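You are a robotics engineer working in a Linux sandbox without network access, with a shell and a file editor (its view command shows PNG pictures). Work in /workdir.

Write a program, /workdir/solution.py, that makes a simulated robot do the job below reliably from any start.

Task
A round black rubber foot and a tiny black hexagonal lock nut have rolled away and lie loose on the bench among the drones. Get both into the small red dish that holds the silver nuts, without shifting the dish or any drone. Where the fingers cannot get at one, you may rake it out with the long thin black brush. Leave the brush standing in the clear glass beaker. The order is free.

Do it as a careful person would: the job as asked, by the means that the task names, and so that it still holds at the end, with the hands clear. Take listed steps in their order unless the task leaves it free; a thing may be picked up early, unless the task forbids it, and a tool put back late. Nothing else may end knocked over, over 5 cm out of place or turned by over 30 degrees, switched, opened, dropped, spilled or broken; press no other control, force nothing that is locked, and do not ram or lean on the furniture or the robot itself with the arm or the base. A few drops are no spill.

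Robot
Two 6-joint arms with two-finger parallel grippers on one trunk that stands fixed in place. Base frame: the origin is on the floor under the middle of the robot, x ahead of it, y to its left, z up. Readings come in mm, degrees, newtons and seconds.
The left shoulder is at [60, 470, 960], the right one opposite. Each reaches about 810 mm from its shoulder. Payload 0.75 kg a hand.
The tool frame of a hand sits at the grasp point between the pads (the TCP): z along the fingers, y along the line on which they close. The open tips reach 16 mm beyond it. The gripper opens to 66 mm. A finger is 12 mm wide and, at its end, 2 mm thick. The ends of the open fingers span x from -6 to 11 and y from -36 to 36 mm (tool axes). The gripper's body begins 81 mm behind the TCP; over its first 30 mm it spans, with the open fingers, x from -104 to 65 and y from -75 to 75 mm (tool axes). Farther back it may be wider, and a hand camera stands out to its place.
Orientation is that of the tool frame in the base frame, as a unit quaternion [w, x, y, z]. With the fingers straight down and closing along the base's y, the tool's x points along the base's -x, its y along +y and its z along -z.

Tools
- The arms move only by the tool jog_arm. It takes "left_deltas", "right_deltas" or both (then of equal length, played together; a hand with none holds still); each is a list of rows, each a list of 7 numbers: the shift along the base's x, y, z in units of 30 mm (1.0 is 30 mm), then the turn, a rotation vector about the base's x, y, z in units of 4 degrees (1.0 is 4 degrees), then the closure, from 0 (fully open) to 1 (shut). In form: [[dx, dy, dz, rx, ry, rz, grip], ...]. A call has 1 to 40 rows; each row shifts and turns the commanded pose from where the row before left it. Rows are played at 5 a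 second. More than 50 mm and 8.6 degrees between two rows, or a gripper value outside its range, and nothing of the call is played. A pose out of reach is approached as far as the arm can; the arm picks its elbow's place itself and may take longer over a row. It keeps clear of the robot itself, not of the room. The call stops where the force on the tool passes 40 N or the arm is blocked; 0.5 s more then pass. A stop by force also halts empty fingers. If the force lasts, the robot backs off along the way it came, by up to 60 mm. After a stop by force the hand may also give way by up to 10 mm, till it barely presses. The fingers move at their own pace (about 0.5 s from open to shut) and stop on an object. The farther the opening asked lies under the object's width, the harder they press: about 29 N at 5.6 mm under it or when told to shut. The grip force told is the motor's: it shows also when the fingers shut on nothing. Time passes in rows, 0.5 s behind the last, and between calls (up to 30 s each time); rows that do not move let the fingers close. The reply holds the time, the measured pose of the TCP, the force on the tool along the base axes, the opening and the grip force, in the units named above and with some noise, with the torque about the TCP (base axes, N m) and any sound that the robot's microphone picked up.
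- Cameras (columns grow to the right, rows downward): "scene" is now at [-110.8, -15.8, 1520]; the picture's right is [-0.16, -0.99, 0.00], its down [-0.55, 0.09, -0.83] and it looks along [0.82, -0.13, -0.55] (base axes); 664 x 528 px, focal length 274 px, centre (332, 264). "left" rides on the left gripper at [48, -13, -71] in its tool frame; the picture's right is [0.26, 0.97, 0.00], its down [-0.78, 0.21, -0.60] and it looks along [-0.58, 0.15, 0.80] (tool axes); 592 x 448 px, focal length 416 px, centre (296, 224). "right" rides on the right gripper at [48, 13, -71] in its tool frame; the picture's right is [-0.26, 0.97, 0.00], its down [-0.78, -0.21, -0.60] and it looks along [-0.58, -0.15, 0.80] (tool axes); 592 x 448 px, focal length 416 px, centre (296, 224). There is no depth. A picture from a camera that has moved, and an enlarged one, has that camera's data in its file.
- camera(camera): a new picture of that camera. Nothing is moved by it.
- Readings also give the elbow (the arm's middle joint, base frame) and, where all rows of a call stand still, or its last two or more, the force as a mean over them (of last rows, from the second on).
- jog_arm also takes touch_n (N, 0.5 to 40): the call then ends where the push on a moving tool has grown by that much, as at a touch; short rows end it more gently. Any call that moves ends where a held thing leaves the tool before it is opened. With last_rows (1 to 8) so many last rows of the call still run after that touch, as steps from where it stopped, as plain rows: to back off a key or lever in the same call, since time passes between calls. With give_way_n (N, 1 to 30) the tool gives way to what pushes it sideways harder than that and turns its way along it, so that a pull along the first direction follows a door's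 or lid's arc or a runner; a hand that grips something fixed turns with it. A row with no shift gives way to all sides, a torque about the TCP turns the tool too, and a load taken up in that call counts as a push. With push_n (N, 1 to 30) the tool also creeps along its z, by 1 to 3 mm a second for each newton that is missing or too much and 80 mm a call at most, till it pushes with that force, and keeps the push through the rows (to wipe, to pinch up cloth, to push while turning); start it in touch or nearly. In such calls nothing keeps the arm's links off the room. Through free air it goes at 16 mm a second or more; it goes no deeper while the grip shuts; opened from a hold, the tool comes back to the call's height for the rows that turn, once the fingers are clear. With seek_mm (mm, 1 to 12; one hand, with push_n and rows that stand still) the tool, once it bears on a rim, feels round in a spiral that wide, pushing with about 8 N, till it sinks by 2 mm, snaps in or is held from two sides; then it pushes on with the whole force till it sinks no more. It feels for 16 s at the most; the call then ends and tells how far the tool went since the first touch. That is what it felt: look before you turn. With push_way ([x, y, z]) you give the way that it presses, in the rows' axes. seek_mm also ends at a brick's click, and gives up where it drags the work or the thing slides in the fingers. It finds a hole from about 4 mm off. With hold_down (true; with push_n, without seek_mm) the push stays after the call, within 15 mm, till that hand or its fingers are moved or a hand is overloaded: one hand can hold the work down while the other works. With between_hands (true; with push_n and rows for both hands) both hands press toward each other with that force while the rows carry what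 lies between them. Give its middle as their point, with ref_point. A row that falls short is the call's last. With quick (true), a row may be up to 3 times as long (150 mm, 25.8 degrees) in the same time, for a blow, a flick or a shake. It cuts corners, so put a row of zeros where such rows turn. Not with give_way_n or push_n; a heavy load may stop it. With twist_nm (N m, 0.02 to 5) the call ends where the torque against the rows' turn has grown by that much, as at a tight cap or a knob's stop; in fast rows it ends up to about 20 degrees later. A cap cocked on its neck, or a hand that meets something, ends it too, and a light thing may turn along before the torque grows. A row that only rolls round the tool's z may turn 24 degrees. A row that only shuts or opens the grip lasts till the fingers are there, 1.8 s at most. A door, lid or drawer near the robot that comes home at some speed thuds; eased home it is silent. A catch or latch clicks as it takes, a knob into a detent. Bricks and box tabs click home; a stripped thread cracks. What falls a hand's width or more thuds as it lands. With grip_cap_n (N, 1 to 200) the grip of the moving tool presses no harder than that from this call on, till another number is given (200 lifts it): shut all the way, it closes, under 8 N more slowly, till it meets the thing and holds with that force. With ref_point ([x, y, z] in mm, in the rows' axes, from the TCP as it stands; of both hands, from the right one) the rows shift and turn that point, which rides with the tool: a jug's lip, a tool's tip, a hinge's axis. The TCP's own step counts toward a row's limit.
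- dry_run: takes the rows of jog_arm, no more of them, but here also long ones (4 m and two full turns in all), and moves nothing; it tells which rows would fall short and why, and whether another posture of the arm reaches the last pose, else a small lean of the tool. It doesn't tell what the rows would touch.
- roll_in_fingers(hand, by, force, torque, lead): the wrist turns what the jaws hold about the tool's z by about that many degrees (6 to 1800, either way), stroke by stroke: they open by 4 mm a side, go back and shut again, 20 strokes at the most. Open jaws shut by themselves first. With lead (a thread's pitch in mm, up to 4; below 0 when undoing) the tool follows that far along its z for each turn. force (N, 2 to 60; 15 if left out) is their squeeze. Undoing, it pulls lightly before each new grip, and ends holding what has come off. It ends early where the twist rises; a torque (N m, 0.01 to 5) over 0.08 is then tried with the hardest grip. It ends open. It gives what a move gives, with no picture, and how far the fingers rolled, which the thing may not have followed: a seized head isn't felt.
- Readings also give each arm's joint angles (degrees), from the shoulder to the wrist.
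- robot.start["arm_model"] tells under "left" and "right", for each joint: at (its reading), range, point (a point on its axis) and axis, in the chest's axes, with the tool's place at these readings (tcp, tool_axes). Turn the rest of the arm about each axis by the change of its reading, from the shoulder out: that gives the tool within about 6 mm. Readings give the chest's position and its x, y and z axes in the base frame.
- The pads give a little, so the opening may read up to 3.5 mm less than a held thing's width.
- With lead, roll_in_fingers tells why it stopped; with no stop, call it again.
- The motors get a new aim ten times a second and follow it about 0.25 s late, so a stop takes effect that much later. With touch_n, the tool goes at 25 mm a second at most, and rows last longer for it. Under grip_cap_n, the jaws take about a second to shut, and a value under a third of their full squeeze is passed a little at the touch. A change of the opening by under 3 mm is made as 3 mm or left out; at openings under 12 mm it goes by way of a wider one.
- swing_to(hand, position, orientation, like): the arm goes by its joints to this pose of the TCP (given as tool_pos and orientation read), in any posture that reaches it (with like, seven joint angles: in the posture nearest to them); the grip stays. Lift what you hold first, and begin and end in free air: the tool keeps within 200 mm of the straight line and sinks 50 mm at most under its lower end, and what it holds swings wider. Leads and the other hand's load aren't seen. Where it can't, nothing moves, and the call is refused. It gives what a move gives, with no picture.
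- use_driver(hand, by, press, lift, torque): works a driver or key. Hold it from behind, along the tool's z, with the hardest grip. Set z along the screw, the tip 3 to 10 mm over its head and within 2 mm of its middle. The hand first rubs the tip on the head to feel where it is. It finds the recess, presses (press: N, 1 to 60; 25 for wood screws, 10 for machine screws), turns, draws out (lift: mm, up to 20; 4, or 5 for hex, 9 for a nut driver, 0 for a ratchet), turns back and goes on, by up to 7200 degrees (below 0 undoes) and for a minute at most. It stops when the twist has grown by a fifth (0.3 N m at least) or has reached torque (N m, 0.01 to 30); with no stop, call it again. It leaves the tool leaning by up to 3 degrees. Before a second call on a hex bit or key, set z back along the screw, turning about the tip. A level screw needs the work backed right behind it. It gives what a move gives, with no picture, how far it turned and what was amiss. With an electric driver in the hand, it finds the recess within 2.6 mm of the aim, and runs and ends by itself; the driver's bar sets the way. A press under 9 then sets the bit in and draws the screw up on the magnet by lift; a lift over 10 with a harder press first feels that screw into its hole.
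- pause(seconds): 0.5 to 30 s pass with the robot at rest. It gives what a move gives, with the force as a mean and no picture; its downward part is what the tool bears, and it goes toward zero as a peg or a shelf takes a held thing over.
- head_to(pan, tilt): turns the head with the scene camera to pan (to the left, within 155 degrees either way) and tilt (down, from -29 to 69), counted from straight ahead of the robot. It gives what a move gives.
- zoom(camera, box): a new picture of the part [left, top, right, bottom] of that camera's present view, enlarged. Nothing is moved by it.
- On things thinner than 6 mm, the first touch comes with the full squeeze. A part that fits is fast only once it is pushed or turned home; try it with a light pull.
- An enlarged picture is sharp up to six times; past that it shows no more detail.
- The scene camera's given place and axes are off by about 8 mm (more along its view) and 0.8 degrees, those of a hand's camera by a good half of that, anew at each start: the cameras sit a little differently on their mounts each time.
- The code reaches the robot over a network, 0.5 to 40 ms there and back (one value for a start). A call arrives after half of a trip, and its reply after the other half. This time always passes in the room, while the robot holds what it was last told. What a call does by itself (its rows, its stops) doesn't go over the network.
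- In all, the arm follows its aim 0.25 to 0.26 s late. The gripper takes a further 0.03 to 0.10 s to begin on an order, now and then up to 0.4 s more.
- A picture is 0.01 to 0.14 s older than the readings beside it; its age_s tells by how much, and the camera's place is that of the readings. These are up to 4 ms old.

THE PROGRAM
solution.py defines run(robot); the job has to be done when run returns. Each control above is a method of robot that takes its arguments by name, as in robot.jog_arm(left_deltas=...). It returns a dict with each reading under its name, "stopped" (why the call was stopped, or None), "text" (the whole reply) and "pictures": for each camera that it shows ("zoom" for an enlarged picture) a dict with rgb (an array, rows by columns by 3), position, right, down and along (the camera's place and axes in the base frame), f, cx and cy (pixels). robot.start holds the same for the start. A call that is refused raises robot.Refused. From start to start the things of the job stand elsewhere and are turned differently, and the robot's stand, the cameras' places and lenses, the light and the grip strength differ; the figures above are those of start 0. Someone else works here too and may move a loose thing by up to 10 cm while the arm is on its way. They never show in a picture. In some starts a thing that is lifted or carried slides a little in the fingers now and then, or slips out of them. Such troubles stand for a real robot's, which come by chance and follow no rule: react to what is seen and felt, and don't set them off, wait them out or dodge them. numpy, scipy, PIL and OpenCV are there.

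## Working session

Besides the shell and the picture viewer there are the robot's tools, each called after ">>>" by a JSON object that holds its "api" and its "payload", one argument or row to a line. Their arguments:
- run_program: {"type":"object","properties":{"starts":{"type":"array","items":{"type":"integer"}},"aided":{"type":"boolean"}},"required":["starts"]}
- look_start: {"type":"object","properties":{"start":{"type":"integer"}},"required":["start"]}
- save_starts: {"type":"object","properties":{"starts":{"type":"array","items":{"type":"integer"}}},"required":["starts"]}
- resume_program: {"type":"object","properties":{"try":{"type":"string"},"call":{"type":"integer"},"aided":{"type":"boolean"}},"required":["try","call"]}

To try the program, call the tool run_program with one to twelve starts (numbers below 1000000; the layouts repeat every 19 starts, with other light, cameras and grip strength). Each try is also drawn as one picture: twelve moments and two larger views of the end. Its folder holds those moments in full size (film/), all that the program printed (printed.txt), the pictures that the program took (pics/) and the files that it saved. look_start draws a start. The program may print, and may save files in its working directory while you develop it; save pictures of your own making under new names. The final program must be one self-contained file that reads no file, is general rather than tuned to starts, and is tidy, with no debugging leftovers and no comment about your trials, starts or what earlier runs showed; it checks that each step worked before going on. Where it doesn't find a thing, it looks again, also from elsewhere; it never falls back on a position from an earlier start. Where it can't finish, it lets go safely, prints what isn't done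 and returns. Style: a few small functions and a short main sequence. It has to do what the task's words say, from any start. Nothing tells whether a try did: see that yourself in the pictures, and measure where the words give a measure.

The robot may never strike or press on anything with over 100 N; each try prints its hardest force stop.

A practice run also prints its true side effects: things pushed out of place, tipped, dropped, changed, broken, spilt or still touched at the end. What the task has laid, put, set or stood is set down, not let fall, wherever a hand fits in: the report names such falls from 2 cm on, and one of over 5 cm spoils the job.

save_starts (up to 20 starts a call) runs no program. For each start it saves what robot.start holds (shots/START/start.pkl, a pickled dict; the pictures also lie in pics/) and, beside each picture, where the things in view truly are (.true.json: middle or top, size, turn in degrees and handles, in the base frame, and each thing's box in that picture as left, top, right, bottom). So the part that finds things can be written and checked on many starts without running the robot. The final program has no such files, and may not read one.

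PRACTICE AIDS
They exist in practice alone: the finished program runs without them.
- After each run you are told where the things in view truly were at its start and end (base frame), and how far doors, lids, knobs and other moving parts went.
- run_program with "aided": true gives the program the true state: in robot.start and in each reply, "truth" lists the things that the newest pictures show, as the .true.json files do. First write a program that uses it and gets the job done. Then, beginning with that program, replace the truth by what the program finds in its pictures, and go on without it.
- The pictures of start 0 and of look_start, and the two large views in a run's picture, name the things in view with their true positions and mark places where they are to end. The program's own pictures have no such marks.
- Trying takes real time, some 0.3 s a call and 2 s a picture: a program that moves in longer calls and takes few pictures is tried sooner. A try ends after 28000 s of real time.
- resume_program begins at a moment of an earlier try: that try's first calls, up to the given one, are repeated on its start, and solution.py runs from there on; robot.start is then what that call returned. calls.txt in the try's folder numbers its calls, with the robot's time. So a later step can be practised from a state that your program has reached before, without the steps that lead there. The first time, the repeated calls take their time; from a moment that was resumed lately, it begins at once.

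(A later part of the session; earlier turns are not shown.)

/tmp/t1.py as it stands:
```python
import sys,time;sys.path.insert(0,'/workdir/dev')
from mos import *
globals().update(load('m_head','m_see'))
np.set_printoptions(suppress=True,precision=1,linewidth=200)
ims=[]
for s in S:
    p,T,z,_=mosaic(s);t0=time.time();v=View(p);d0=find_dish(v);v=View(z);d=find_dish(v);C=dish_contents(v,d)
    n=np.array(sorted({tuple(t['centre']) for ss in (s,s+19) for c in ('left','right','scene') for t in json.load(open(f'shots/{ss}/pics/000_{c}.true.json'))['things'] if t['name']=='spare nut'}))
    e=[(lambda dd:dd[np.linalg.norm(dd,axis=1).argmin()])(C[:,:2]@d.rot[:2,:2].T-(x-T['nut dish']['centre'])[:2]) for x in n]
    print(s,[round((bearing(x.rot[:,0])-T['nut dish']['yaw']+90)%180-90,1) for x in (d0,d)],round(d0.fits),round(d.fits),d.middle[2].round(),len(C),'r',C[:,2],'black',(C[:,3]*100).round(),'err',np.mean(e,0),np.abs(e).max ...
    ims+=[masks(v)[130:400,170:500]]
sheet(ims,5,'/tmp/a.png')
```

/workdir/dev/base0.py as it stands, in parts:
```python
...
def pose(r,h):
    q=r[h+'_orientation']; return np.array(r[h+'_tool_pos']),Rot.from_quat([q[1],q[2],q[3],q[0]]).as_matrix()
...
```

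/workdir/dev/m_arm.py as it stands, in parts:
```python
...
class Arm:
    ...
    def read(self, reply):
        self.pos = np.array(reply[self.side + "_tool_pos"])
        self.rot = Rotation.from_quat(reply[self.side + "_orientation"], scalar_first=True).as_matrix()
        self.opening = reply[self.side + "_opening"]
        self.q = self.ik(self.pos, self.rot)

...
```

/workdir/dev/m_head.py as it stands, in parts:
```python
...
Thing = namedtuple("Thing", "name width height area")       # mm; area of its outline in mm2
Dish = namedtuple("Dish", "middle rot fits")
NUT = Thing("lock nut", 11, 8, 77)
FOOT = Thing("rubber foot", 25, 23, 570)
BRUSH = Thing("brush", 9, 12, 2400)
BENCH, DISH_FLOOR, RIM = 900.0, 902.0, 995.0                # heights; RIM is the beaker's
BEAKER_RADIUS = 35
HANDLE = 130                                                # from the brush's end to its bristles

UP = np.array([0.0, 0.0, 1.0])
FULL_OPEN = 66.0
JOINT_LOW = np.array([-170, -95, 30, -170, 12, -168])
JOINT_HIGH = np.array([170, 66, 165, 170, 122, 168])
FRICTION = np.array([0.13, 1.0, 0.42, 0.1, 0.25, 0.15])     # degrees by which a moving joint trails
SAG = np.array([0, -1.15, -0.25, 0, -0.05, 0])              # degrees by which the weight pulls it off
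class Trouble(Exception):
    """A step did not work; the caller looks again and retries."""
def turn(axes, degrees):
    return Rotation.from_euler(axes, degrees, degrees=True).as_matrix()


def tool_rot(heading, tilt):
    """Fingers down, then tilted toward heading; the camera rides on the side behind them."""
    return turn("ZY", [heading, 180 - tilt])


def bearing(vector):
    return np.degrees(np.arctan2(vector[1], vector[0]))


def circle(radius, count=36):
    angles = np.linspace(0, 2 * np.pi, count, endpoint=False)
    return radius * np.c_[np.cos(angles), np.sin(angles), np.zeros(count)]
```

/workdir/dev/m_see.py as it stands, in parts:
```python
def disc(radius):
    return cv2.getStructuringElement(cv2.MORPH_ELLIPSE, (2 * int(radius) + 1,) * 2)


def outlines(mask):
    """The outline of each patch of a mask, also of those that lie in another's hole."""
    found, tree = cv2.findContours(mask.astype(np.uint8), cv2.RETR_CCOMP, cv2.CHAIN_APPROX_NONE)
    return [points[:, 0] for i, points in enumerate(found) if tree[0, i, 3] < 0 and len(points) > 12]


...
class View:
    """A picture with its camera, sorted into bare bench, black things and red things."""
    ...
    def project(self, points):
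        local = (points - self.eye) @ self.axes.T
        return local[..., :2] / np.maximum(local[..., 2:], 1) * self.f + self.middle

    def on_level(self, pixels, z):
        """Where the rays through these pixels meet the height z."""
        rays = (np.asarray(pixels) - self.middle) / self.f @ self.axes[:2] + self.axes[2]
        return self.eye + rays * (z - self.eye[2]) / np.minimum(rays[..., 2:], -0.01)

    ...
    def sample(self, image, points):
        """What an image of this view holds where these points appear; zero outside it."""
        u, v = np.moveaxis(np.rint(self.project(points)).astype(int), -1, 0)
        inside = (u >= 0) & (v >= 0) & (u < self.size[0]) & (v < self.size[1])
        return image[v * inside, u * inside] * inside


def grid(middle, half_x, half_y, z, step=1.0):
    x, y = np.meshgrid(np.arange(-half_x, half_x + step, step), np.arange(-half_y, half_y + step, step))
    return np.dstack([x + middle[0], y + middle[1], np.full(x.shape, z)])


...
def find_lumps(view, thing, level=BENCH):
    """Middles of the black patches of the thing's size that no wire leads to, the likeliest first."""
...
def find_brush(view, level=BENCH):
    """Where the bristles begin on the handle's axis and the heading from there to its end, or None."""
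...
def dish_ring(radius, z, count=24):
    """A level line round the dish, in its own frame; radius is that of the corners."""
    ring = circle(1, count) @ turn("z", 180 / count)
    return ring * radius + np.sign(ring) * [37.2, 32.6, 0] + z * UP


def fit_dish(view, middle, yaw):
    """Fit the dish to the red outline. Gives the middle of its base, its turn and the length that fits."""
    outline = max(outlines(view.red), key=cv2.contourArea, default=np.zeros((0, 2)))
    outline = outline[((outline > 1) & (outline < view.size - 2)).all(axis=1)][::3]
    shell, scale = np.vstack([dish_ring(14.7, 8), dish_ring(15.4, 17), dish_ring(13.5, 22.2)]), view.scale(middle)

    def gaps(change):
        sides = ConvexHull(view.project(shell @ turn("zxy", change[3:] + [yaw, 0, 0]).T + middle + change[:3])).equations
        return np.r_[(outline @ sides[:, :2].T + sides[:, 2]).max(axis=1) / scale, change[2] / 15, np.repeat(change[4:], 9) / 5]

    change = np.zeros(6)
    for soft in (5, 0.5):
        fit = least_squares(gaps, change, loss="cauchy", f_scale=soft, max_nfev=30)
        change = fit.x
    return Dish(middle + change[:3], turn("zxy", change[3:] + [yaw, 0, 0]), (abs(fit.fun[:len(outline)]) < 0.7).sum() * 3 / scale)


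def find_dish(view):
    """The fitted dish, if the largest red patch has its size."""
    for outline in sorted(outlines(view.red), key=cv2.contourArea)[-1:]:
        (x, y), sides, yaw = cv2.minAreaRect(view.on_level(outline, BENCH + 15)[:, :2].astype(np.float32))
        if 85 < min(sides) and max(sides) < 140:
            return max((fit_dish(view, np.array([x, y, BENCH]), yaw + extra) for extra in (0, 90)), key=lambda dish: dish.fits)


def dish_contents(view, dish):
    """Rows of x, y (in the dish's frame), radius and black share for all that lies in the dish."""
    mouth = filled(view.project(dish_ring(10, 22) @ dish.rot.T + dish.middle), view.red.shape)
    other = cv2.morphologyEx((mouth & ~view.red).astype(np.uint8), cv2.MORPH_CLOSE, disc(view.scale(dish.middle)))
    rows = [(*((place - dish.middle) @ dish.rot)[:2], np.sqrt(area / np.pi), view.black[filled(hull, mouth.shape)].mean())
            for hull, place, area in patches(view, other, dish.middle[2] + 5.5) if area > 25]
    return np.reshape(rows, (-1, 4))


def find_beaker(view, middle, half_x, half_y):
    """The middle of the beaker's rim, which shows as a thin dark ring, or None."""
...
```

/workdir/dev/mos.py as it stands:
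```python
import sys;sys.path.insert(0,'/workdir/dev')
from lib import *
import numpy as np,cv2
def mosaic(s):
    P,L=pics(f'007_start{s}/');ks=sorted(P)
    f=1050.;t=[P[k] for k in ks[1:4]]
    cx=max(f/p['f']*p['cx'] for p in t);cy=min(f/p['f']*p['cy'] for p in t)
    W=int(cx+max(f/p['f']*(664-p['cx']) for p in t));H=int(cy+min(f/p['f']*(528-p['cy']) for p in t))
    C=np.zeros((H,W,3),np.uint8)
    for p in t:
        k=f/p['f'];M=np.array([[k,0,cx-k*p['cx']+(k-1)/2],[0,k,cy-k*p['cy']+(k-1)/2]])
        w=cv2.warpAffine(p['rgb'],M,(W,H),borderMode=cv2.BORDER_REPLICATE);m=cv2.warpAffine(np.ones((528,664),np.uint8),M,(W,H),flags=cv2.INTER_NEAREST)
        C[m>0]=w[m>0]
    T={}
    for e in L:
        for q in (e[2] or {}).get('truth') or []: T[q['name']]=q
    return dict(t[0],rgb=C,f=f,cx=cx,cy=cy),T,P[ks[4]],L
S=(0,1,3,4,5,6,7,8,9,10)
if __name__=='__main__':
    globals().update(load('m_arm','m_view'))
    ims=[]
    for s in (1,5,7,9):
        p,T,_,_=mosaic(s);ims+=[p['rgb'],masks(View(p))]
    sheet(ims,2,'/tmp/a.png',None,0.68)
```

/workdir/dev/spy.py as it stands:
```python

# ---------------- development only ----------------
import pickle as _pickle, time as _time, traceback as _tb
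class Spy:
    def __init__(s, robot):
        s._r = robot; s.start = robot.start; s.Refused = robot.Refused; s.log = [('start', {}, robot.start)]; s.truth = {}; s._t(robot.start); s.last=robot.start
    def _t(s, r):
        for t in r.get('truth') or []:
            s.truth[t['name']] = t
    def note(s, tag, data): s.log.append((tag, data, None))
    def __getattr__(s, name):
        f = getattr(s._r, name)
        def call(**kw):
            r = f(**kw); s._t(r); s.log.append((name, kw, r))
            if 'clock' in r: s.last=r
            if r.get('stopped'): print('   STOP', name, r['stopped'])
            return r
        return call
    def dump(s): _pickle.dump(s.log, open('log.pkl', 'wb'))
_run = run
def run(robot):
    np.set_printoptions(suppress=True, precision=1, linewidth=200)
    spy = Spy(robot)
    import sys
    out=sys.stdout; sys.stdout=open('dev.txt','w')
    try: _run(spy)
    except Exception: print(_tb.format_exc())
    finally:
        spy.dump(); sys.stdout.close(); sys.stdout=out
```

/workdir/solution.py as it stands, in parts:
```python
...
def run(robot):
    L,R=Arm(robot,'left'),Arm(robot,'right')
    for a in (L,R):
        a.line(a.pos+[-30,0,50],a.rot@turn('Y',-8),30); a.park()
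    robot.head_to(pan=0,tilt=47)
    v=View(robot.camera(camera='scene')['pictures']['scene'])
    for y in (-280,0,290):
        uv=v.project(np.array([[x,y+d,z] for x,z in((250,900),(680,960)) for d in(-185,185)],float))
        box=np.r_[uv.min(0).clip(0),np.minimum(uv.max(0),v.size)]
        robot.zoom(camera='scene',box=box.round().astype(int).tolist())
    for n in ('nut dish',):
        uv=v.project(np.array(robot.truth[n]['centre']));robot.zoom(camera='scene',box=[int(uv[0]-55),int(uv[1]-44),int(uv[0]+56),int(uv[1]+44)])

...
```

```bash
cd /workdir; python - <<'E'
s=open('dev/m_see.py').read()
a=s.index('def fit_dish(');b=s.index('def find_dish(')
s=s[:a]+'''def fit_dish(view, middle, yaw):
    """Fit the dish to the red outline, of which a part may be hidden."""
    outline = max(outlines(view.red), key=cv2.contourArea, default=np.zeros((0, 2)))
    outline = outline[((outline > 1) & (outline < view.size - 2)).all(axis=1)][::3]
    shell, scale = np.vstack([dish_ring(14.7, 8), dish_ring(15.4, 17), dish_ring(13.5, 22.2)]), view.scale(middle)

    def gaps(change, soft):
        sides = ConvexHull(view.project(shell @ turn("zxy", change[3:] + [yaw, 0, 0]).T + middle + change[:3])).equations
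        outside = (outline @ sides[:, :2].T + sides[:, 2]).max(axis=1) / scale
        return np.r_[soft * np.arctan(outside / soft), change / [100, 100, 8, 20, 1, 1]]

    change = np.zeros(6)
    for soft in (8, 2, 0.5):
        fit = least_squares(gaps, change, args=(soft,), max_nfev=30)
        change = fit.x
    seen = (abs(fit.fun[:-6]) < 0.5).sum() * 3 / scale
    return Dish(middle + change[:3], turn("zxy", change[3:] + [yaw, 0, 0]), seen, fit.cost)


'''+s[b:]
s=s.replace("return max((fit_dish(view, np.array([x, y, BENCH]), yaw + extra) for extra in (0, 90)), key=lambda dish: dish.fits)","return min((fit_dish(view, np.array([x, y, BENCH]), yaw + extra) for extra in (0, 90)), key=lambda dish: dish.misfit)")
s=s.replace("disc(view.scale(dish.middle)))","disc(2 * view.scale(dish.middle)))")
open('dev/m_see.py','w').write(s)
h=open('dev/m_head.py').read()
h=h.replace('Dish = namedtuple("Dish", "middle rot fits")','Dish = namedtuple("Dish", "middle rot seen misfit")       # seen: mm of its outline that fit')
open('dev/m_head.py','w').write(h)
E
sed -i 's/round(d0.fits),round(d.fits)/round(d0.seen),round(d.seen),[round(fit_dish(v,d.middle*[1,1,0]+[0,0,900],bearing(d.rot[:,0])+e).misfit,1) for e in (0,90)]/' /tmp/t1.py; python /tmp/t1.py | sed 's/array//g;s/np.float64//g'
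```

```text
0 [(-0.1), (0.0)] 312 321 [(3.6), (24.5)] 897.0 6 r [5.1 5.4 5.4 5.3 5.3 5.1] black [ 1.  2.  4.  6. 10.  6.] err [-0.2  0.1] 0.5 0.22
1 [(-0.3), (-0.2)] 313 322 [(5.4), (37.6)] 898.0 6 r [5.4 5.5 5.5 5.4 5.3 5.3] black [3. 4. 2. 1. 7. 5.] err [-0.1  0.1] 0.5 0.2
3 [(0.6), (0.6)] 293 293 [(3.4), (33.5)] 908.0 6 r [5.4 5.4 5.3 5.5 5.3 5.3] black [7. 4. 3. 6. 3. 8.] err [-1.  -0.7] 1.0 0.19
4 [(0.3), (0.1)] 338 341 [(5.5), (35.6)] 913.0 6 r [5.4 5.3 5.5 5.3 5.2 5.2] black [5. 3. 2. 4. 3. 4.] err [-0.3  0.2] 0.7 0.18
5 [(-0.3), (-0.4)] 295 301 [(4.5), (30.1)] 913.0 6 r [5.4 5.3 5.2 5.3 5.3 5.1] black [3. 3. 1. 4. 3. 6.] err [-0.1 -0.3] 0.7 0.19
6 [(0.4), (0.4)] 319 323 [(4.1), (24.4)] 885.0 6 r [4.7 5.4 5.3 5.3 5.3 5.3] black [6. 2. 1. 4. 6. 7.] err [ 0.3 -0.3] 1.2 0.22
7 [(-0.2), (-0.3)] 300 309 [(6.2), (39.1)] 899.0 6 r [5.5 5.7 5.7 5.5 5.5 5.3] black [1. 2. 1. 3. 3. 8.] err [ 0.2 -0.3] 1.2 0.2
8 [(-1.1), (-1.0)] 307 307 [(4.4), (36.1)] 895.0 6 r [5.4 5.4 5.2 5.4 5.4 5.3] black [2. 2. 2. 5. 8. 4.] err [-0.  -0.4] 1.4 0.19
9 [(-0.5), (-0.6)] 289 292 [(3.1), (23.5)] 891.0 6 r [4.6 5.3 5.4 5.3 5.4 5.3] black [ 8.  5.  3.  9. 11. 14.] err [ 0.4 -0.1] 0.4 0.16
10 [(0.5), (0.6)] 326 328 [(3.9), (27.4)] 910.0 6 r [5.4 5.4 5.4 5.3 5.3 5.3] black [3. 3. 3. 9. 6. 9.] err [0.1 0.1] 0.4 0.17
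```

```bash
cd /workdir; cat > dev/m_arm.py <<'E'


class Arm:
    """One arm, steered joint by joint so that sag and friction can be allowed for."""

    def __init__(self, robot, side):
        self.robot, self.side = robot, side
        model = robot.start["arm_model"][side]
        shoulder, elbow, wrist = np.array(model["point"])[[1, 3, 5]]
        self.shoulder = shoulder + robot.start["chest position"]
        self.upper, self.fore = np.linalg.norm([elbow - shoulder, wrist - elbow], axis=1)
        self.hand = np.linalg.norm(model["tcp"] - wrist)
        self.crook = model["at"][3] - np.degrees(np.arccos((elbow - shoulder) @ (wrist - elbow) / self.upper / self.fore))
        self.sag, self.way, self.grip = SAG, np.zeros(6), 0.0
        self.read(robot.start)
        self.aim = self.pos, self.rot

    def fk(self, q):
        fore = turn("ZY", [q[0], q[1] + q[2]])
        rot = fore @ turn("ZYZ", q[3:])
        elbow = self.shoulder + self.upper * turn("ZY", [q[0], q[1] + self.crook])[:, 2]
        return elbow + self.fore * fore[:, 2] + self.hand * rot[:, 2], rot

    def ik(self, pos, rot):
        x, y, z = pos - self.hand * rot[:, 2] - self.shoulder
        cos = (x * x + y * y + z * z - self.upper ** 2 - self.fore ** 2) / (2 * self.upper * self.fore)
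        bend = np.arccos(np.clip(cos, -1, 1))
        lean = np.arctan2(np.hypot(x, y), z) - np.arctan2(self.fore * np.sin(bend), self.upper + self.fore * np.cos(bend))
        q = np.degrees([np.arctan2(y, x), lean, bend]) + [0, -self.crook, self.crook]
        wrist = Rotation.from_matrix(turn("ZY", [q[0], q[1] + q[2]]).T @ rot)
        return np.r_[q, wrist.as_euler("ZYZ", degrees=True)]

    def margin(self, pos, rot):
        """Degrees left to the nearest joint limit at this pose."""
        q = self.ik(pos, rot)
        return min((q - JOINT_LOW).min(), (JOINT_HIGH - q).min())

    def read(self, reply):
        self.pos = np.array(reply[self.side + "_tool_pos"])
        self.rot = Rotation.from_quat(reply[self.side + "_orientation"], scalar_first=True).as_matrix()
        self.opening = reply[self.side + "_opening"]
        self.q = self.ik(self.pos, self.rot)

    def play(self, rows):
        for first in range(0, len(rows), 40):
            reply = self.robot.jog_arm(**{self.side + "_deltas": rows[first:first + 40]})
            self.read(reply)
            if reply["stopped"]:
                self.aim = self.pos, self.rot
                raise Trouble(f"the {self.side} arm stopped: {reply['stopped']}")

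    def follow(self, path, free=True):
        """Play a list of joint postures, each aimed ahead by what the joints will trail."""
        before = self.q
        rows = []
        for q in path:
            self.way = np.where(abs(q - before) > 0.06, np.sign(q - before), self.way)
            pos, rot = self.fk(q + self.sag + FRICTION * self.way)
            spin = Rotation.from_matrix(rot @ self.aim[1].T).as_rotvec(degrees=True)
            step = np.r_[(pos - self.aim[0]) / 30, spin / 4]
            parts = int(max(np.linalg.norm(step[:3]) / 1.6, np.linalg.norm(step[3:]) / 2.1)) + 1
            rows += [[*(step / parts).tolist(), self.grip]] * parts
            self.aim, before = (pos, rot), q
        self.play(rows + [[0] * 6 + [self.grip]])
        if free:
            self.sag = self.sag + 0.4 * np.clip(path[-1] - self.q, -1, 1)

    def travel(self, pos, rot):
        """Go through free air, all joints in step."""
        goal = self.ik(pos, rot)
        count = int(max(abs(goal - self.q).max() / 6, np.linalg.norm(pos - self.pos) / 30)) + 2
        self.follow(np.linspace(self.q, goal, count + 1)[1:])

    def line(self, pos, rot, step=15, free=True):
        """Go in a straight line; free is false where the tool may touch something."""
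        if self.margin(pos, rot) < -8:
            raise Trouble(f"the {self.side} arm cannot reach there")
        spin = Rotation.from_matrix(rot @ self.rot.T).as_rotvec()
        count = int(max(np.linalg.norm(pos - self.pos) / step, np.degrees(np.linalg.norm(spin)) / 5)) + 1
        self.follow([self.ik(self.pos + (pos - self.pos) * part, Rotation.from_rotvec(spin * part).as_matrix() @ self.rot)
                     for part in np.arange(1, count + 1) / count], free)

    def settle(self, pos, rot, within=1.5):
        """Go in a line, and again while the tool rests too far beside the goal."""
        for _ in range(4):
            self.line(pos, rot, 10)
            if np.linalg.norm((pos - self.pos)[:2]) < within:
                break

    def touch_down(self, pos, rot):
        """Sink to pos and on, till something holds the tool up."""
        for depth in (10, 16, 22):
            self.line(pos - depth * UP, rot, 4, free=False)
            dbg('touch', depth, self.pos - pos)
            if self.pos[2] > pos[2] - depth + 5:
                return
        raise Trouble("nothing was felt below the tool")

    def open_to(self, width):
        self.grip = 1 - width / FULL_OPEN
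        self.play([[0] * 6 + [self.grip]] * 2)

    def park(self):
        """Lift the hand out of the head camera's view; this also tells where the motors aim."""
        pos, rot = self.shoulder + [200, -0.08 * self.shoulder[1], 270], tool_rot(0, 15)
        self.travel(pos, rot)
        quat = Rotation.from_matrix(rot).as_quat(scalar_first=True)
        self.read(self.robot.swing_to(hand=self.side, position=pos.tolist(), orientation=quat.tolist()))
        self.aim, self.sag = (pos, rot), SAG


class Hand(Arm):
    """An arm with its camera and what it holds."""

    def __init__(self, robot, side):
        super().__init__(robot, side)
        self.mount_errors = []
        self.source = None          # the pose at which the held thing was picked up

    def look(self):
        """A picture, its camera moved to where the fingertips show that it truly sits."""
        view = View(self.robot.camera(camera=self.side)["pictures"][self.side])
        if self.source is None:
            self.check_mount(view)
        if self.mount_errors:
            view.eye += self.rot @ np.median(self.mount_errors, axis=0)
        return view

    def check_mount(self, view):
        errors = []
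        for side in (-1, 1):
            corner = self.pos + self.rot @ [7, side * (self.opening / 2 + 0.3), 16]
            v, u = np.nonzero(cv2.morphologyEx(view.black.astype(np.uint8), cv2.MORPH_OPEN, disc(1)))
            pixels = np.c_[u, v][np.hypot(*(np.c_[u, v] - view.project(corner)).T) < 60]
            finger = np.zeros(view.black.shape, np.uint8)
            finger[pixels[:, 1], pixels[:, 0]] = 1
            outline = max(outlines(finger), key=cv2.contourArea, default=None)
            if outline is None:
                return
            seen = outline[np.argsort(outline @ [0.5 * side, 0.87])[:3]].mean(axis=0)
            errors.append((view.project(corner) - seen) / view.f @ view.axes[:2] * ((corner - view.eye) @ view.axes[2]) @ self.rot)
        dbg('mount', errors[0], errors[1])
        if np.linalg.norm(errors[0] - errors[1]) < 1 + self.opening / 20 and np.linalg.norm(errors, axis=1).max() < 12:
            self.mount_errors.append(np.mean(errors, axis=0))

    def tip_height(self):
        return (self.pos + hand_points(self.opening) @ self.rot.T)[:, 2].min()

    def holds(self, thing):
        return 0.55 * thing.width < self.opening < 1.15 * thing.width + 3

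    def withdraw(self):
        """Put back whatever is still held, and park with open fingers."""
        if self.source and self.opening > 4:
            pos, rot = self.source
            self.line(np.r_[self.pos[:2], max(self.pos[2], self.carry_height)], self.rot)
            self.travel(np.r_[pos[:2], self.pos[2]], rot)
            self.line(pos, rot, 8, free=False)
            self.open_to(self.opening + 12)
        self.source = None
        self.line(np.r_[self.pos[:2] - 30 * self.rot[:2, 2], max(self.pos[2], RIM + 70)], self.rot, 25)
        self.grip = 0.0
        self.park()
E
cat > dev/m_job.py <<'E'


def hand_points(opening):
    """Points on the fingers and under the gripper's body, in the tool frame."""
    fingers = [(2.5 + x * (4.5 + 0.35 * up), side * (opening / 2 + 2 + 0.2 * up), 16 - up)
               for up in (0, 4, 8, 14, 20, 30, 45, 65) for x in (-1, 0, 1) for side in (-1, 1)]
    return np.vstack([fingers, grid([-20, 0], 85, 76.5, -81, 17).reshape(-1, 3), grid([65, 0], 0, 76.5, -111, 17).reshape(-1, 3)])


def head_view(robot):
    """The whole bench top, enlarged in three parts that are set side by side."""
    whole = View(robot.camera(camera="scene")["pictures"]["scene"])
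    top, bottom = whole.project(np.array([[730, 0, RIM], [220, 0, BENCH]]))[:, 1]
    width = 83 * np.ceil((bottom - top) / 66 * 2) / 2
    lefts = whole.size[0] / 2 + width * np.array([-1.5, -0.5, 0.5])
    parts = [robot.zoom(camera="scene", box=[left, top, left + width, top + width * 66 / 83])["pictures"]["zoom"] for left in lefts]
    dbg('tiles', [(round(p['f']), round(p['cx'], 1), round(p['cy'], 1)) for p in parts])
    view = View(dict(parts[0], rgb=np.hstack([part["rgb"] for part in parts])))
    labels = cv2.connectedComponents(view.bare.astype(np.uint8), connectivity=4)[1]
    view.top = np.maximum.accumulate((labels == np.bincount(labels[labels > 0]).argmax())[::-1])[::-1]
    view.bare, view.black, view.red = view.bare & view.top, view.black & view.top, view.red & view.top
    view.whole = whole
    return view


def close_up(robot, whole, point, half):
    u, v = whole.project(point)
    half = half * whole.scale(point)
    return View(robot.zoom(camera="scene", box=[u - half, v - 0.795 * half, u + half, v + 0.795 * half])["pictures"]["zoom"])


class Bench:
    """What the head camera shows with both hands parked."""

    def __init__(self, robot):
        self.view = view = head_view(robot)
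        self.beaker = find_beaker(view, [500, 150], 230, 400)
        self.dish, self.contents = find_dish(view), np.zeros((0, 4))
        if self.dish:
            self.dish_place = view.on_level(view.project(self.dish.middle), BENCH)
            near = close_up(robot, view.whole, self.dish_place, 150)
            self.contents = dish_contents(near, self.dish)
        self.brush = find_brush(view)
        self.lumps = {thing: [place for place in find_lumps(view, thing) if place[0] < 700 and abs(place[1]) < 440] for thing in (NUT, FOOT)}
        dbg('bench: beaker', self.beaker, 'dish', self.dish and self.dish_place, 'brush', self.brush, 'lumps', list(self.lumps.values()), '\n   contents', (self.contents * [1, 1, 1, 100]).round().tolist())

    def done(self, thing):
        if thing is BRUSH:
            return self.brush_stands()
        _, _, radius, black = self.contents.T
        return ((black > 0.4) & ((radius > 10) == (thing is FOOT))).any()

    def brush_stands(self):
        """Whether a long black thing has its lower end on the beaker's floor."""
        for outline in outlines(self.view.black) if self.beaker is not None else []:
            away = np.linalg.norm((self.view.on_level(outline, BENCH + 8) - self.beaker)[:, :2], axis=1)
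            if away.min() < BEAKER_RADIUS and away.max() > 80:
                return True
        return False

    def obstacles(self, place):
        """Points that may belong to something other than the thing at this place."""
        view = self.view
        labels = cv2.connectedComponents((view.top & ~view.bare).astype(np.uint8))[1]
        clutter = (labels > 0) & (labels != view.sample(labels, place))
        depth = cv2.distanceTransform((clutter & ~view.red).astype(np.uint8), cv2.DIST_L2, 3)[::3, ::3] / view.scale(place)
        points = [view.on_level(3 * np.argwhere(clutter[::3, ::3])[:, ::-1], BENCH + up) for up in (8, 20)]
        points += [view.on_level(3 * np.argwhere(depth > up / 4 - 2)[:, ::-1], BENCH + up) for up in (32, 44, 56, 68, 80)]
        if self.beaker is not None:
            points += [circle(BEAKER_RADIUS + 3) + self.beaker + up * UP for up in range(-90, 80 if self.brush_stands() else 1, 6)]
        return KDTree(np.vstack(points))


def crowding(obstacles, pos, rot, opening):
    """The room, in mm, that the hand would lack on its way in to this pose."""
    points = hand_points(opening) @ rot.T + pos
    return 20 - min(20, obstacles.query([points + back * rot @ BACK for back in (0, 15, 30, 45)], distance_upper_bound=20)[0].min())


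def plan_lump(hands, bench, thing, place):
    """The hand and turn that take the thing with the most room and, tilted alike, reach the dish."""
    obstacles, plans = bench.obstacles(place), []
    for hand in hands:
        outward = bench.dish_place - hand.shoulder
        over_dish = bench.dish_place + 15 * outward / np.linalg.norm(outward) + 45 * UP
        tilts = [tilt for tilt in range(0, 46, 5) if hand.margin(over_dish, tool_rot(bearing(outward) + 20, tilt)) > 4]
        for tilt in tilts[:3]:
            for swing in range(-90, 91, 10):
                rot = tool_rot(bearing(place - hand.shoulder) + swing, tilt)
                pos = grasp_pose(thing, place, rot, BENCH)
                if min(hand.margin(pos, rot), hand.margin(first_look(pos, rot), rot)) > 4:
                    plans.append((crowding(obstacles, pos, rot, thing.width + GAP) + abs(swing) / 20 + tilt / 3, hand, rot, tilt, swing))
    if not plans:
        raise Trouble(f"no hand reaches both the {thing.name} and the dish")
    best = min(plans, key=lambda plan: plan[0])
    dbg('plan', round(best[0], 1), best[1].side, best[3:])
    return best[1:4]


def plan_spot(hand, bench, thing, tilt):
    """The free spot in the dish (in its frame) and the turn of the hand that keep clear of what lies there."""
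    spots = grid([0, 0], 26, 20, 0).reshape(-1, 3)
    room = np.minimum(45 - abs(spots[:, 0]), 40 - abs(spots[:, 1]))
    points = [dish_ring(6, up, 8) for up in ()]
    for x, y, radius, _ in bench.contents:
        room = np.minimum(room, np.hypot(spots[:, 0] - x, spots[:, 1] - y) - radius)
        points += [circle(radius - 0.8, 18) + [x, y, up] for up in range(4, int(1.8 * radius) + 2, 3)]
    if thing is NUT and not bench.done(FOOT):
        room = np.minimum(room, np.linalg.norm(spots - spots[room.argmax()], axis=1) - FOOT.width / 2 - 1)
    wall = grid([0, 0], 48, 44, 0, 2).reshape(-1, 3)
    wall = wall[(abs(wall[:, 0]) > 45) | (abs(wall[:, 1]) > 40)]
    obstacles = KDTree(np.vstack(points + [wall + up * UP for up in (6, 14, 22)]))
    around, plans = bench.obstacles(bench.dish_place), []
    for swing in range(-60, 61, 5):
        rot = tool_rot(bearing(bench.dish_place - hand.shoulder) + swing, tilt)
        fingers = (hand_points(hand.opening + 6)[:36] - hand.held) @ rot.T @ bench.dish.rot
        best = np.argsort(-room)[:1 if thing is FOOT else 150]
        clear = obstacles.query(spots[best, None] + 2 * UP + fingers, distance_upper_bound=9)[0].min(axis=1)
        score = np.minimum(clear, 8) + np.minimum(room[best] - thing.width / 2, 6)
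        spot = spots[best[score.argmax()]]
        pos = bench.dish_place + bench.dish.rot @ spot - rot @ hand.held
        if hand.margin(pos + 30 * UP, rot) > 0:
            plans.append((crowding(around, pos, rot, hand.opening) / 2 + abs(swing) / 30 - score.max(), spot, rot, swing, clear[score.argmax()], room[best[score.argmax()]]))
    if not plans:
        raise Trouble("the dish is out of reach")
    best = min(plans, key=lambda plan: plan[0])
    dbg('spot', best[1], np.array([best[0], *best[3:]]))
    return best[1:3]


def upright(rot, heading):
    """The turn of a hand that took the lying brush at rot, once the brush's end points down."""
    return turn("ZY", [heading + 180, 90]) @ turn("z", -bearing(rot[:, 2] - rot[:, 0])) @ rot


def plan_brush(hands, bench):
    """The hand and turn that take the brush next to its head, and the heading at which it goes into the beaker."""
    place, heading = bench.brush
    obstacles, plans = bench.obstacles(place), []
    for hand in hands:
        for tilt in (20, 25, 30, 35):
            for lean in (0, -8, 8, -16, 16):
                rot = turn("ZXY", [heading, lean, 180 - tilt])
                pos = grasp_pose(BRUSH, place, rot, BENCH)
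                if min(hand.margin(pos, rot), hand.margin(first_look(pos, rot), rot), hand.margin(pos + 200 * UP, rot)) > 3:
                    for swing in range(-80, 81, 10):
                        inward = bearing(bench.beaker - hand.shoulder) + swing
                        if min(hand.margin(bench.beaker + up * UP, upright(rot, inward)) for up in (10, 130)) > 5:
                            hides = max(0, 50 - abs(inward - bearing(bench.beaker - bench.view.eye)))
                            plans.append((crowding(obstacles, pos, rot, BRUSH.width + GAP) + abs(tilt - 30) / 5 + abs(lean) / 3 + abs(swing) / 20 + hides / 5, hand, rot, inward, tilt, lean, swing))
    if not plans:
        raise Trouble("no hand reaches both the brush and the beaker")
    best = min(plans, key=lambda plan: plan[0])
    dbg('plan', round(best[0], 1), best[1].side, best[3:])
    return best[1:4]


def grasp_pose(thing, place, rot, level):
    """Where the TCP belongs so that the ends of the pads lie on the thing."""
    point = np.r_[place[:2], level + (15 if thing is FOOT else 5)]
    if thing is BRUSH:
        point += 27 * turn("z", bearing(rot[:, 2] - rot[:, 0]))[:, 0]
    return point - rot @ [2.5, 0, 12.5]


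def first_look(pos, rot):
    far = pos + 130 * rot @ BACK
    return np.r_[far[:2], max(far[2], RIM + 45)]


def locate(hand, thing, place, rot, within, level=BENCH):
    """Find the thing anew with the hand's camera; for the brush, the hand's turn is set along it."""
    view = hand.look()
    found = find_lumps(view, thing, level) if thing is not BRUSH else []
    if thing is BRUSH and (brush := find_brush(view, level)):
        found, rot = [brush[0]], turn("z", brush[1] - bearing(rot[:, 2] - rot[:, 0])) @ rot
    dbg('locate', thing.name, [f - place for f in found], 'heading', round(bearing(rot[:, 2] - rot[:, 0]), 1), truth(thing.name, found))
    for new in found:
        if np.linalg.norm((new - place)[:2]) < within:
            return new, rot
    raise Trouble(f"the {thing.name} is not where it was seen")


def pick(hand, thing, place, rot):
    """Close in on the thing by sight, feel for the bench, grip and lift. Gives where the thing was."""
    pos = first_look(grasp_pose(thing, place, rot, BENCH), rot)
    hand.travel(np.r_[pos[:2], max(pos[2], RIM + 100)], rot)
    hand.line(pos, rot, 25)
    place, rot = locate(hand, thing, place, rot, 50)
    hand.grip = 1 - (thing.width + GAP) / FULL_OPEN
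    hand.line(grasp_pose(thing, place, rot, BENCH) + 45 * rot @ BACK, rot)
    place, rot = locate(hand, thing, place, rot, 15)
    pos = grasp_pose(thing, place, rot, BENCH)
    hand.settle(pos + 18 * UP, rot, 3)
    hand.touch_down(hand.pos * [0, 0, 1] + pos * [1, 1, 0] + (BENCH - hand.tip_height()) * UP, rot)
    level = hand.tip_height()
    dbg('level', round(level, 1))
    place, rot = locate(hand, thing, place, rot, 12, level)
    pos = grasp_pose(thing, place, rot, level)
    dbg('off', (pos - hand.pos) @ rot)
    if thing is FOOT:
        hand.line(pos, rot, 4)
    elif np.linalg.norm((pos - hand.pos)[:2]) > 3:
        hand.line(pos + 6 * UP, rot, 4)
        hand.line(pos - 4 * UP, rot, 4, free=False)
    hand.open_to(0)
    hand.source, hand.carry_height = (hand.pos, hand.rot), RIM + 125 if thing is BRUSH else hand.pos[2] + 55
    hand.held = (np.r_[place[:2], level] - hand.pos) @ hand.rot * [1, 0, 1]
    dbg('gripped', hand.opening, 'held', hand.held, (pos - hand.pos) @ rot)
    if not hand.holds(thing):
        raise Trouble(f"the fingers missed the {thing.name}")
    hand.line(np.r_[hand.pos[:2], hand.carry_height], rot)
    if not hand.holds(thing):
        raise Trouble(f"the {thing.name} slipped")
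    return np.r_[place[:2], level]


def put_in_dish(hand, bench, thing, tilt, shift):
    """Carry the held thing to a free spot, aim by the dish's outline and set it down."""
    spot, rot = plan_spot(hand, bench, thing, tilt)
    middle, yaw = bench.dish_place + shift, bearing(bench.dish.rot[:, 0])
    pos = middle + turn("z", yaw) @ spot + 2 * UP - rot @ hand.held
    for back, within in (([50, 0, -85], 30), ([30, 0, -50], 10)):
        hand.line(pos + rot @ back, rot, 20)
        dish = fit_dish(hand.look(), middle, yaw)
        twist = dish.rot @ turn("z", -yaw)
        dbg('dish', dish.middle - middle, 'twist', Rotation.from_matrix(twist).as_rotvec(degrees=True), 'seen', round(dish.seen), round(dish.misfit, 1), truth('nut dish', [dish.middle]))
        if dish.seen < 80 or np.linalg.norm(dish.middle - middle) > within:
            raise Trouble("the dish is not where it was seen")
        held = hand.pos + hand.rot @ hand.held
        middle = held + (dish.middle - held) @ twist
        pos = middle + turn("z", yaw) @ spot + 2 * UP - rot @ hand.held
    hand.line(pos + 30 * UP, rot, 12)
    hand.settle(pos + 14 * UP, rot, 1.2)
    dbg('above', hand.pos - pos, hand.opening, in_dish(thing.name, spot))
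    if not hand.holds(thing):
        raise Trouble(f"the {thing.name} slipped")
    hand.line(pos - 4 * UP, rot, 3, free=False)
    dbg('down', hand.pos - pos, in_dish(thing.name, spot))
    hand.source = None
    hand.open_to(hand.opening + 8)
    hand.line(pos + 40 * UP, rot, 8)
    dbg('left', in_dish(thing.name, spot))


def brush_end(view, before, end, rot_up):
    """Where the lower end of the hanging brush shows, or None."""
    new = view.black & ~before.sample(before.black, view.on_level(np.dstack(np.meshgrid(*map(np.arange, view.size))), RIM))
    for outline in sorted(outlines(cv2.morphologyEx(new.astype(np.uint8), cv2.MORPH_OPEN, disc(2 * view.scale(end)))), key=len, reverse=True):
        points = view.on_level(outline, end[2])
        points = points[np.linalg.norm(points - end, axis=1) < 70]
        if len(points) > 40:
            return points[np.argsort(np.linalg.norm(points - view.eye, axis=1))[:12]].mean(axis=0)


def put_in_beaker(hand, bench, inward, shift):
    """Turn the brush upright, aim its end with the head camera, lower it to the floor and lean it over."""
    robot, picked = hand.robot, hand.source[1]
    tip = hand.held + (HANDLE * turn("z", bearing(picked[:, 2] - picked[:, 0]))[:, 0] + 6 * UP) @ picked * [1, 0, 1]
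    rot = upright(picked, inward)
    end = bench.beaker + shift + 22 * UP
    hand.travel(end + 10 * UP - rot @ tip, rot)
    for _ in range(4):
        hand.line(end - rot @ tip, rot)
        here = hand.pos + hand.rot @ tip
        view = close_up(robot, bench.view.whole, here - shift, 190)
        beaker, seen = find_beaker(view, bench.beaker, 60, 60), brush_end(view, bench.view, here - shift, rot)
        dbg('beaker', beaker, 'end', seen, 'expected', here - shift, hand.opening, end_truth())
        if beaker is None or seen is None or not hand.holds(BRUSH):
            raise Trouble("the brush cannot be aimed at the beaker")
        end[:2] = (here + beaker - seen)[:2]
        if np.linalg.norm((beaker - seen)[:2]) < 8:
            break
    end[2] = BENCH + shift[2] + 3
    hand.line(end + 15 * UP - rot @ tip, rot, 10)
    hand.touch_down(end - rot @ tip, rot)
    dbg('floor', end_truth())
    end = hand.pos + hand.rot @ tip
    rot = turn("ZYZ", [inward, 10, -inward]) @ rot
    hand.line(end - rot @ tip, rot, 4, free=False)
    dbg('leaned', end_truth())
    hand.source = None
    hand.open_to(30)
    hand.line(hand.pos - 60 * rot[:, 2], rot, 10)
    dbg('released', end_truth())


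def run(robot):
    hands = [Hand(robot, side) for side in ("left", "right")]
    for hand in hands:
        hand.line(hand.pos + [-30, 0, 50], hand.rot @ turn("y", -8), 30)
        hand.park()
    robot.head_to(pan=0, tilt=47)
    tries = dict.fromkeys((NUT, FOOT, BRUSH), 0)
    while True:
        bench = Bench(robot)
        undone = [thing for thing in tries if not bench.done(thing)]
        thing = next((thing for thing in undone if tries[thing] < MAX_TRIES), None)
        if thing is None:
            break
        tries[thing] += 1
        hand = None
        try:
            if thing is BRUSH:
                if bench.brush is None or bench.beaker is None:
                    raise Trouble("the brush or the beaker is not in sight")
                place = bench.brush[0]
                hand, rot, inward = plan_brush(hands, bench)
                put_in_beaker(hand, bench, inward, pick(hand, thing, place, rot) - place * [1, 1, 0] - BENCH * UP)
            else:
                if not bench.lumps[thing] or not bench.dish:
                    raise Trouble(f"the {thing.name} or the dish is not in sight")
                place = bench.lumps[thing][0]
                hand, rot, tilt = plan_lump(hands, bench, thing, place)
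                put_in_dish(hand, bench, thing, tilt, pick(hand, thing, place, rot) - place * [1, 1, 0] - BENCH * UP)
        except Trouble as trouble:
            print("Trouble:", trouble)
        if hand:
            hand.withdraw()
    print("Not done: " + ", ".join(thing.name for thing in undone) if undone else "All done.")
E
python - <<'E'
h=open('/workdir/dev/m_head.py').read()
h=h.replace('UP = np.array([0.0, 0.0, 1.0])\n','UP = np.array([0.0, 0.0, 1.0])\nBACK = np.array([0.3, 0.0, -1.0])                           # way out from a thing that keeps it in sight, tool frame\nGAP = 20                                                    # how much wider than a thing the fingers open\nMAX_TRIES = 2\n')
open('/workdir/dev/m_head.py','w').write(h)
s=open('/workdir/dev/spy.py').read()
s=s.replace("_run = run\n",'''def dbg(*a): print('[%d %.0f]'%(len(_spy.log)-1,_spy.last['clock']),*[str(x).replace('array','').replace('np.float64','') for x in a])
def truth(name, found):
    t=_spy.truth.get({'brush':'flux brush'}.get(name,name))
    return t and ('true',t['centre'],t['tilt'],[(f-t['centre'])[:2] for f in found][:1])
def in_dish(name, spot):
    t,d=_spy.truth.get(name),_spy.truth.get('nut dish')
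    if t and d:
        p=(np.array(t['centre'])-d['centre'])@turn('z',d['yaw']); return 'in dish',p[:2],'z',t['foot_top_z'],'tilt',t['tilt'],'want +-',spot[:2]
def end_truth():
    t,b=_spy.truth.get('flux brush'),_spy.truth.get('lab beaker')
    return t and b and ('brush-beaker',np.array(t['centre'])-b['centre'],t['foot_top_z'],'tilt',t['tilt'],'beaker',b['centre'],b['tilt'])
_run = run
''').replace("    spy = Spy(robot)\n","    global _spy\n    _spy = spy = Spy(robot)\n")
open('/workdir/dev/spy.py','w').write(s)
E
cat > dev/build.sh <<'E'
cd /workdir; cat dev/m_head.py dev/m_see.py dev/m_arm.py dev/m_job.py dev/spy.py > solution.py; python -m py_compile solution.py
E
sh dev/build.sh
```

```text
(no output)
```

>>> {"api": "run_program", "payload": {
  "starts": [0],
  "aided": true
}}

```text
start 0: the program ran to its end; ended at 0 s after 0 calls; force stops 0; side effects: none; picture: runs/008_start0/film.png
truly, at the start (base frame, mm): rubber foot middle [480.0, -165.0, 911.0], turned -97.0 degrees; nut dish middle [513.0, -24.0, 911.0], turned 171.0 degrees; lock nut middle [410.0, -263.0, 904.0], turned -70.0 degrees; flux brush middle [397.0, 102.0, 906.0], turned -90.0 degrees; lab beaker middle [582.0, 111.0, 947.0], turned -136.0 degrees; propeller nut middle [441.0, -225.0, 938.0], turned -90.0 degrees; long-range drone motor middle [441.0, -225.0, 920.0], turned to 0.0 degrees (shut 0.0, open 360.0); spare nut middle [487.0, -34.0, 906.0], turned -154.0 degrees; spare nut middle [494.0, -9.0, 906.0], turned 177.0 degrees; spare nut middle [510.0, -41.0, 906.0], turned -140.0 degrees; spare nut middle [518.0, -6.0, 906.0], turned -166.0 degrees; spare nut middle [533.0, -43.0, 906.0], turned -174.0 degrees; spare nut middle [544.0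, -12.0, 906.0], turned -170.0 degrees; screw-on propeller middle [373.0, -475.0, 1000.0], turned -90.0 degrees; cargo drone motor middle [379.0, -486.0, 987.0], turned to -0.0 degrees (shut 0.0, open 360.0); long-range drone middle [535.0, -355.0, 945.0], turned -94.0 degrees
truly, at the end (base frame, mm): rubber foot middle [480.0, -165.0, 911.0], turned -97.0 degrees; nut dish middle [513.0, -24.0, 911.0], turned 171.0 degrees; lock nut middle [410.0, -263.0, 904.0], turned -70.0 degrees; flux brush middle [397.0, 102.0, 906.0], turned -90.0 degrees; lab beaker middle [582.0, 111.0, 947.0], turned -136.0 degrees; propeller nut middle [441.0, -225.0, 938.0], turned -90.0 degrees; long-range drone motor middle [441.0, -225.0, 920.0], turned to 0.0 degrees (shut 0.0, open 360.0); spare nut middle [487.0, -34.0, 906.0], turned -154.0 degrees; spare nut middle [494.0, -9.0, 906.0], turned 177.0 degrees; spare nut middle [510.0, -41.0, 906.0], turned -140.0 degrees; spare nut middle [518.0, -6.0, 906.0], turned -166.0 degrees; spare nut middle [533.0, -43.0, 906.0], turned -174.0 degrees; spare nut middle [544.0, -12.0, 906.0], turned -170.0 degrees; screw-on propeller middle [373.0, -475.0, 1000.0], turned -90.0 degrees; cargo drone motor middle [379.0, -486.0, 987.0], turned to -0.0 degrees (shut 0.0, open 360.0); long-range drone middle [535.0, -355.0, 945.0], turned -94.0 degrees
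truly, parts that move: long-range drone motor turns from 0 (shut) to 360 (open) degrees: 0 at the start, 0 to 0 on the way, 0 at the end; cargo drone motor turns from 0 (shut) to 360 (open) degrees: -0 at the start, -0 to -0 on the way, -0 at the end
```

```bash
cd /workdir; cat $(ls -d runs/* | tail -1)/dev.txt
```

```text
Traceback (most recent call last):
  File "solution.py", line 732, in run
    try: _run(spy)
         ~~~~^^^^^
  File "solution.py", line 665, in run
    hand.line(hand.pos + [-30, 0, 50], hand.rot @ turn("y", -8), 30)
    ~~~~~~~~~^^^^^^^^^^^^^^^^^^^^^^^^^^^^^^^^^^^^^^^^^^^^^^^^^^^^^^^
  File "solution.py", line 288, in line
    raise Trouble(f"the {self.side} arm cannot reach there")
<run_path>.Trouble: the left arm cannot reach there
```

```bash
cd /workdir; sed -i 's/if self.margin(pos, rot) < -8:/if self.ik(pos, rot)[2] < 20:/' dev/m_arm.py; sh dev/build.sh
```

```text
(no output)
```

>>> {"api": "run_program", "payload": {
  "starts": [0],
  "aided": true
}}

```text
start 0: the program ran to its end; ended at 0 s after 0 calls; force stops 0; side effects: none; picture: runs/009_start0/film.png
truly, at the start (base frame, mm): rubber foot middle [480.0, -165.0, 911.0], turned -97.0 degrees; nut dish middle [513.0, -24.0, 911.0], turned 171.0 degrees; lock nut middle [410.0, -263.0, 904.0], turned -70.0 degrees; flux brush middle [397.0, 102.0, 906.0], turned -90.0 degrees; lab beaker middle [582.0, 111.0, 947.0], turned -136.0 degrees; propeller nut middle [441.0, -225.0, 938.0], turned -90.0 degrees; long-range drone motor middle [441.0, -225.0, 920.0], turned to 0.0 degrees (shut 0.0, open 360.0); spare nut middle [487.0, -34.0, 906.0], turned -154.0 degrees; spare nut middle [494.0, -9.0, 906.0], turned 177.0 degrees; spare nut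 middle [510.0, -41.0, 906.0], turned -140.0 degrees; spare nut middle [518.0, -6.0, 906.0], turned -166.0 degrees; spare nut middle [533.0, -43.0, 906.0], turned -174.0 degrees; spare nut middle [544.0, -12.0, 906.0], turned -170.0 degrees; screw-on propeller middle [373.0, -475.0, 1000.0], turned -90.0 degrees; cargo drone motor middle [379.0, -486.0, 987.0], turned to -0.0 degrees (shut 0.0, open 360.0); long-range drone middle [535.0, -355.0, 945.0], turned -94.0 degrees
truly, at the end (base frame, mm): rubber foot middle [480.0, -165.0, 911.0], turned -97.0 degrees; nut dish middle [513.0, -24.0, 911.0], turned 171.0 degrees; lock nut middle [410.0, -263.0, 904.0], turned -70.0 degrees; flux brush middle [397.0, 102.0, 906.0], turned -90.0 degrees; lab beaker middle [582.0, 111.0, 947.0], turned -136.0 degrees; propeller nut middle [441.0, -225.0, 938.0], turned -90.0 degrees; long-range drone motor middle [441.0, -225.0, 920.0], turned to 0.0 degrees (shut 0.0, open 360.0); spare nut middle [487.0, -34.0, 906.0], turned -154.0 degrees; spare nut middle [494.0, -9.0, 906.0], turned 177.0 degrees; spare nut middle [510.0, -41.0, 906.0], turned -140.0 degrees; spare nut middle [518.0, -6.0, 906.0], turned -166.0 degrees; spare nut middle [533.0, -43.0, 906.0], turned -174.0 degrees; spare nut middle [544.0, -12.0, 906.0], turned -170.0 degrees; screw-on propeller middle [373.0, -475.0, 1000.0], turned -90.0 degrees; cargo drone motor middle [379.0, -486.0, 987.0], turned to -0.0 degrees (shut 0.0, open 360.0); long-range drone middle [535.0, -355.0, 945.0], turned -94.0 degrees
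truly, parts that move: long-range drone motor turns from 0 (shut) to 360 (open) degrees: 0 at the start, 0 to 0 on the way, 0 at the end; cargo drone motor turns from 0 (shut) to 360 (open) degrees: -0 at the start, -0 to -0 on the way, -0 at the end
```

```bash
cd /workdir; cat $(ls -d runs/* | tail -1)/dev.txt
```

```text
Traceback (most recent call last):
  File "solution.py", line 732, in run
    try: _run(spy)
         ~~~~^^^^^
  File "solution.py", line 665, in run
    hand.line(hand.pos + [-30, 0, 50], hand.rot @ turn("y", -8), 30)
    ~~~~~~~~~^^^^^^^^^^^^^^^^^^^^^^^^^^^^^^^^^^^^^^^^^^^^^^^^^^^^^^^
  File "solution.py", line 288, in line
    raise Trouble(f"the {self.side} arm cannot reach there")
<run_path>.Trouble: the left arm cannot reach there
```

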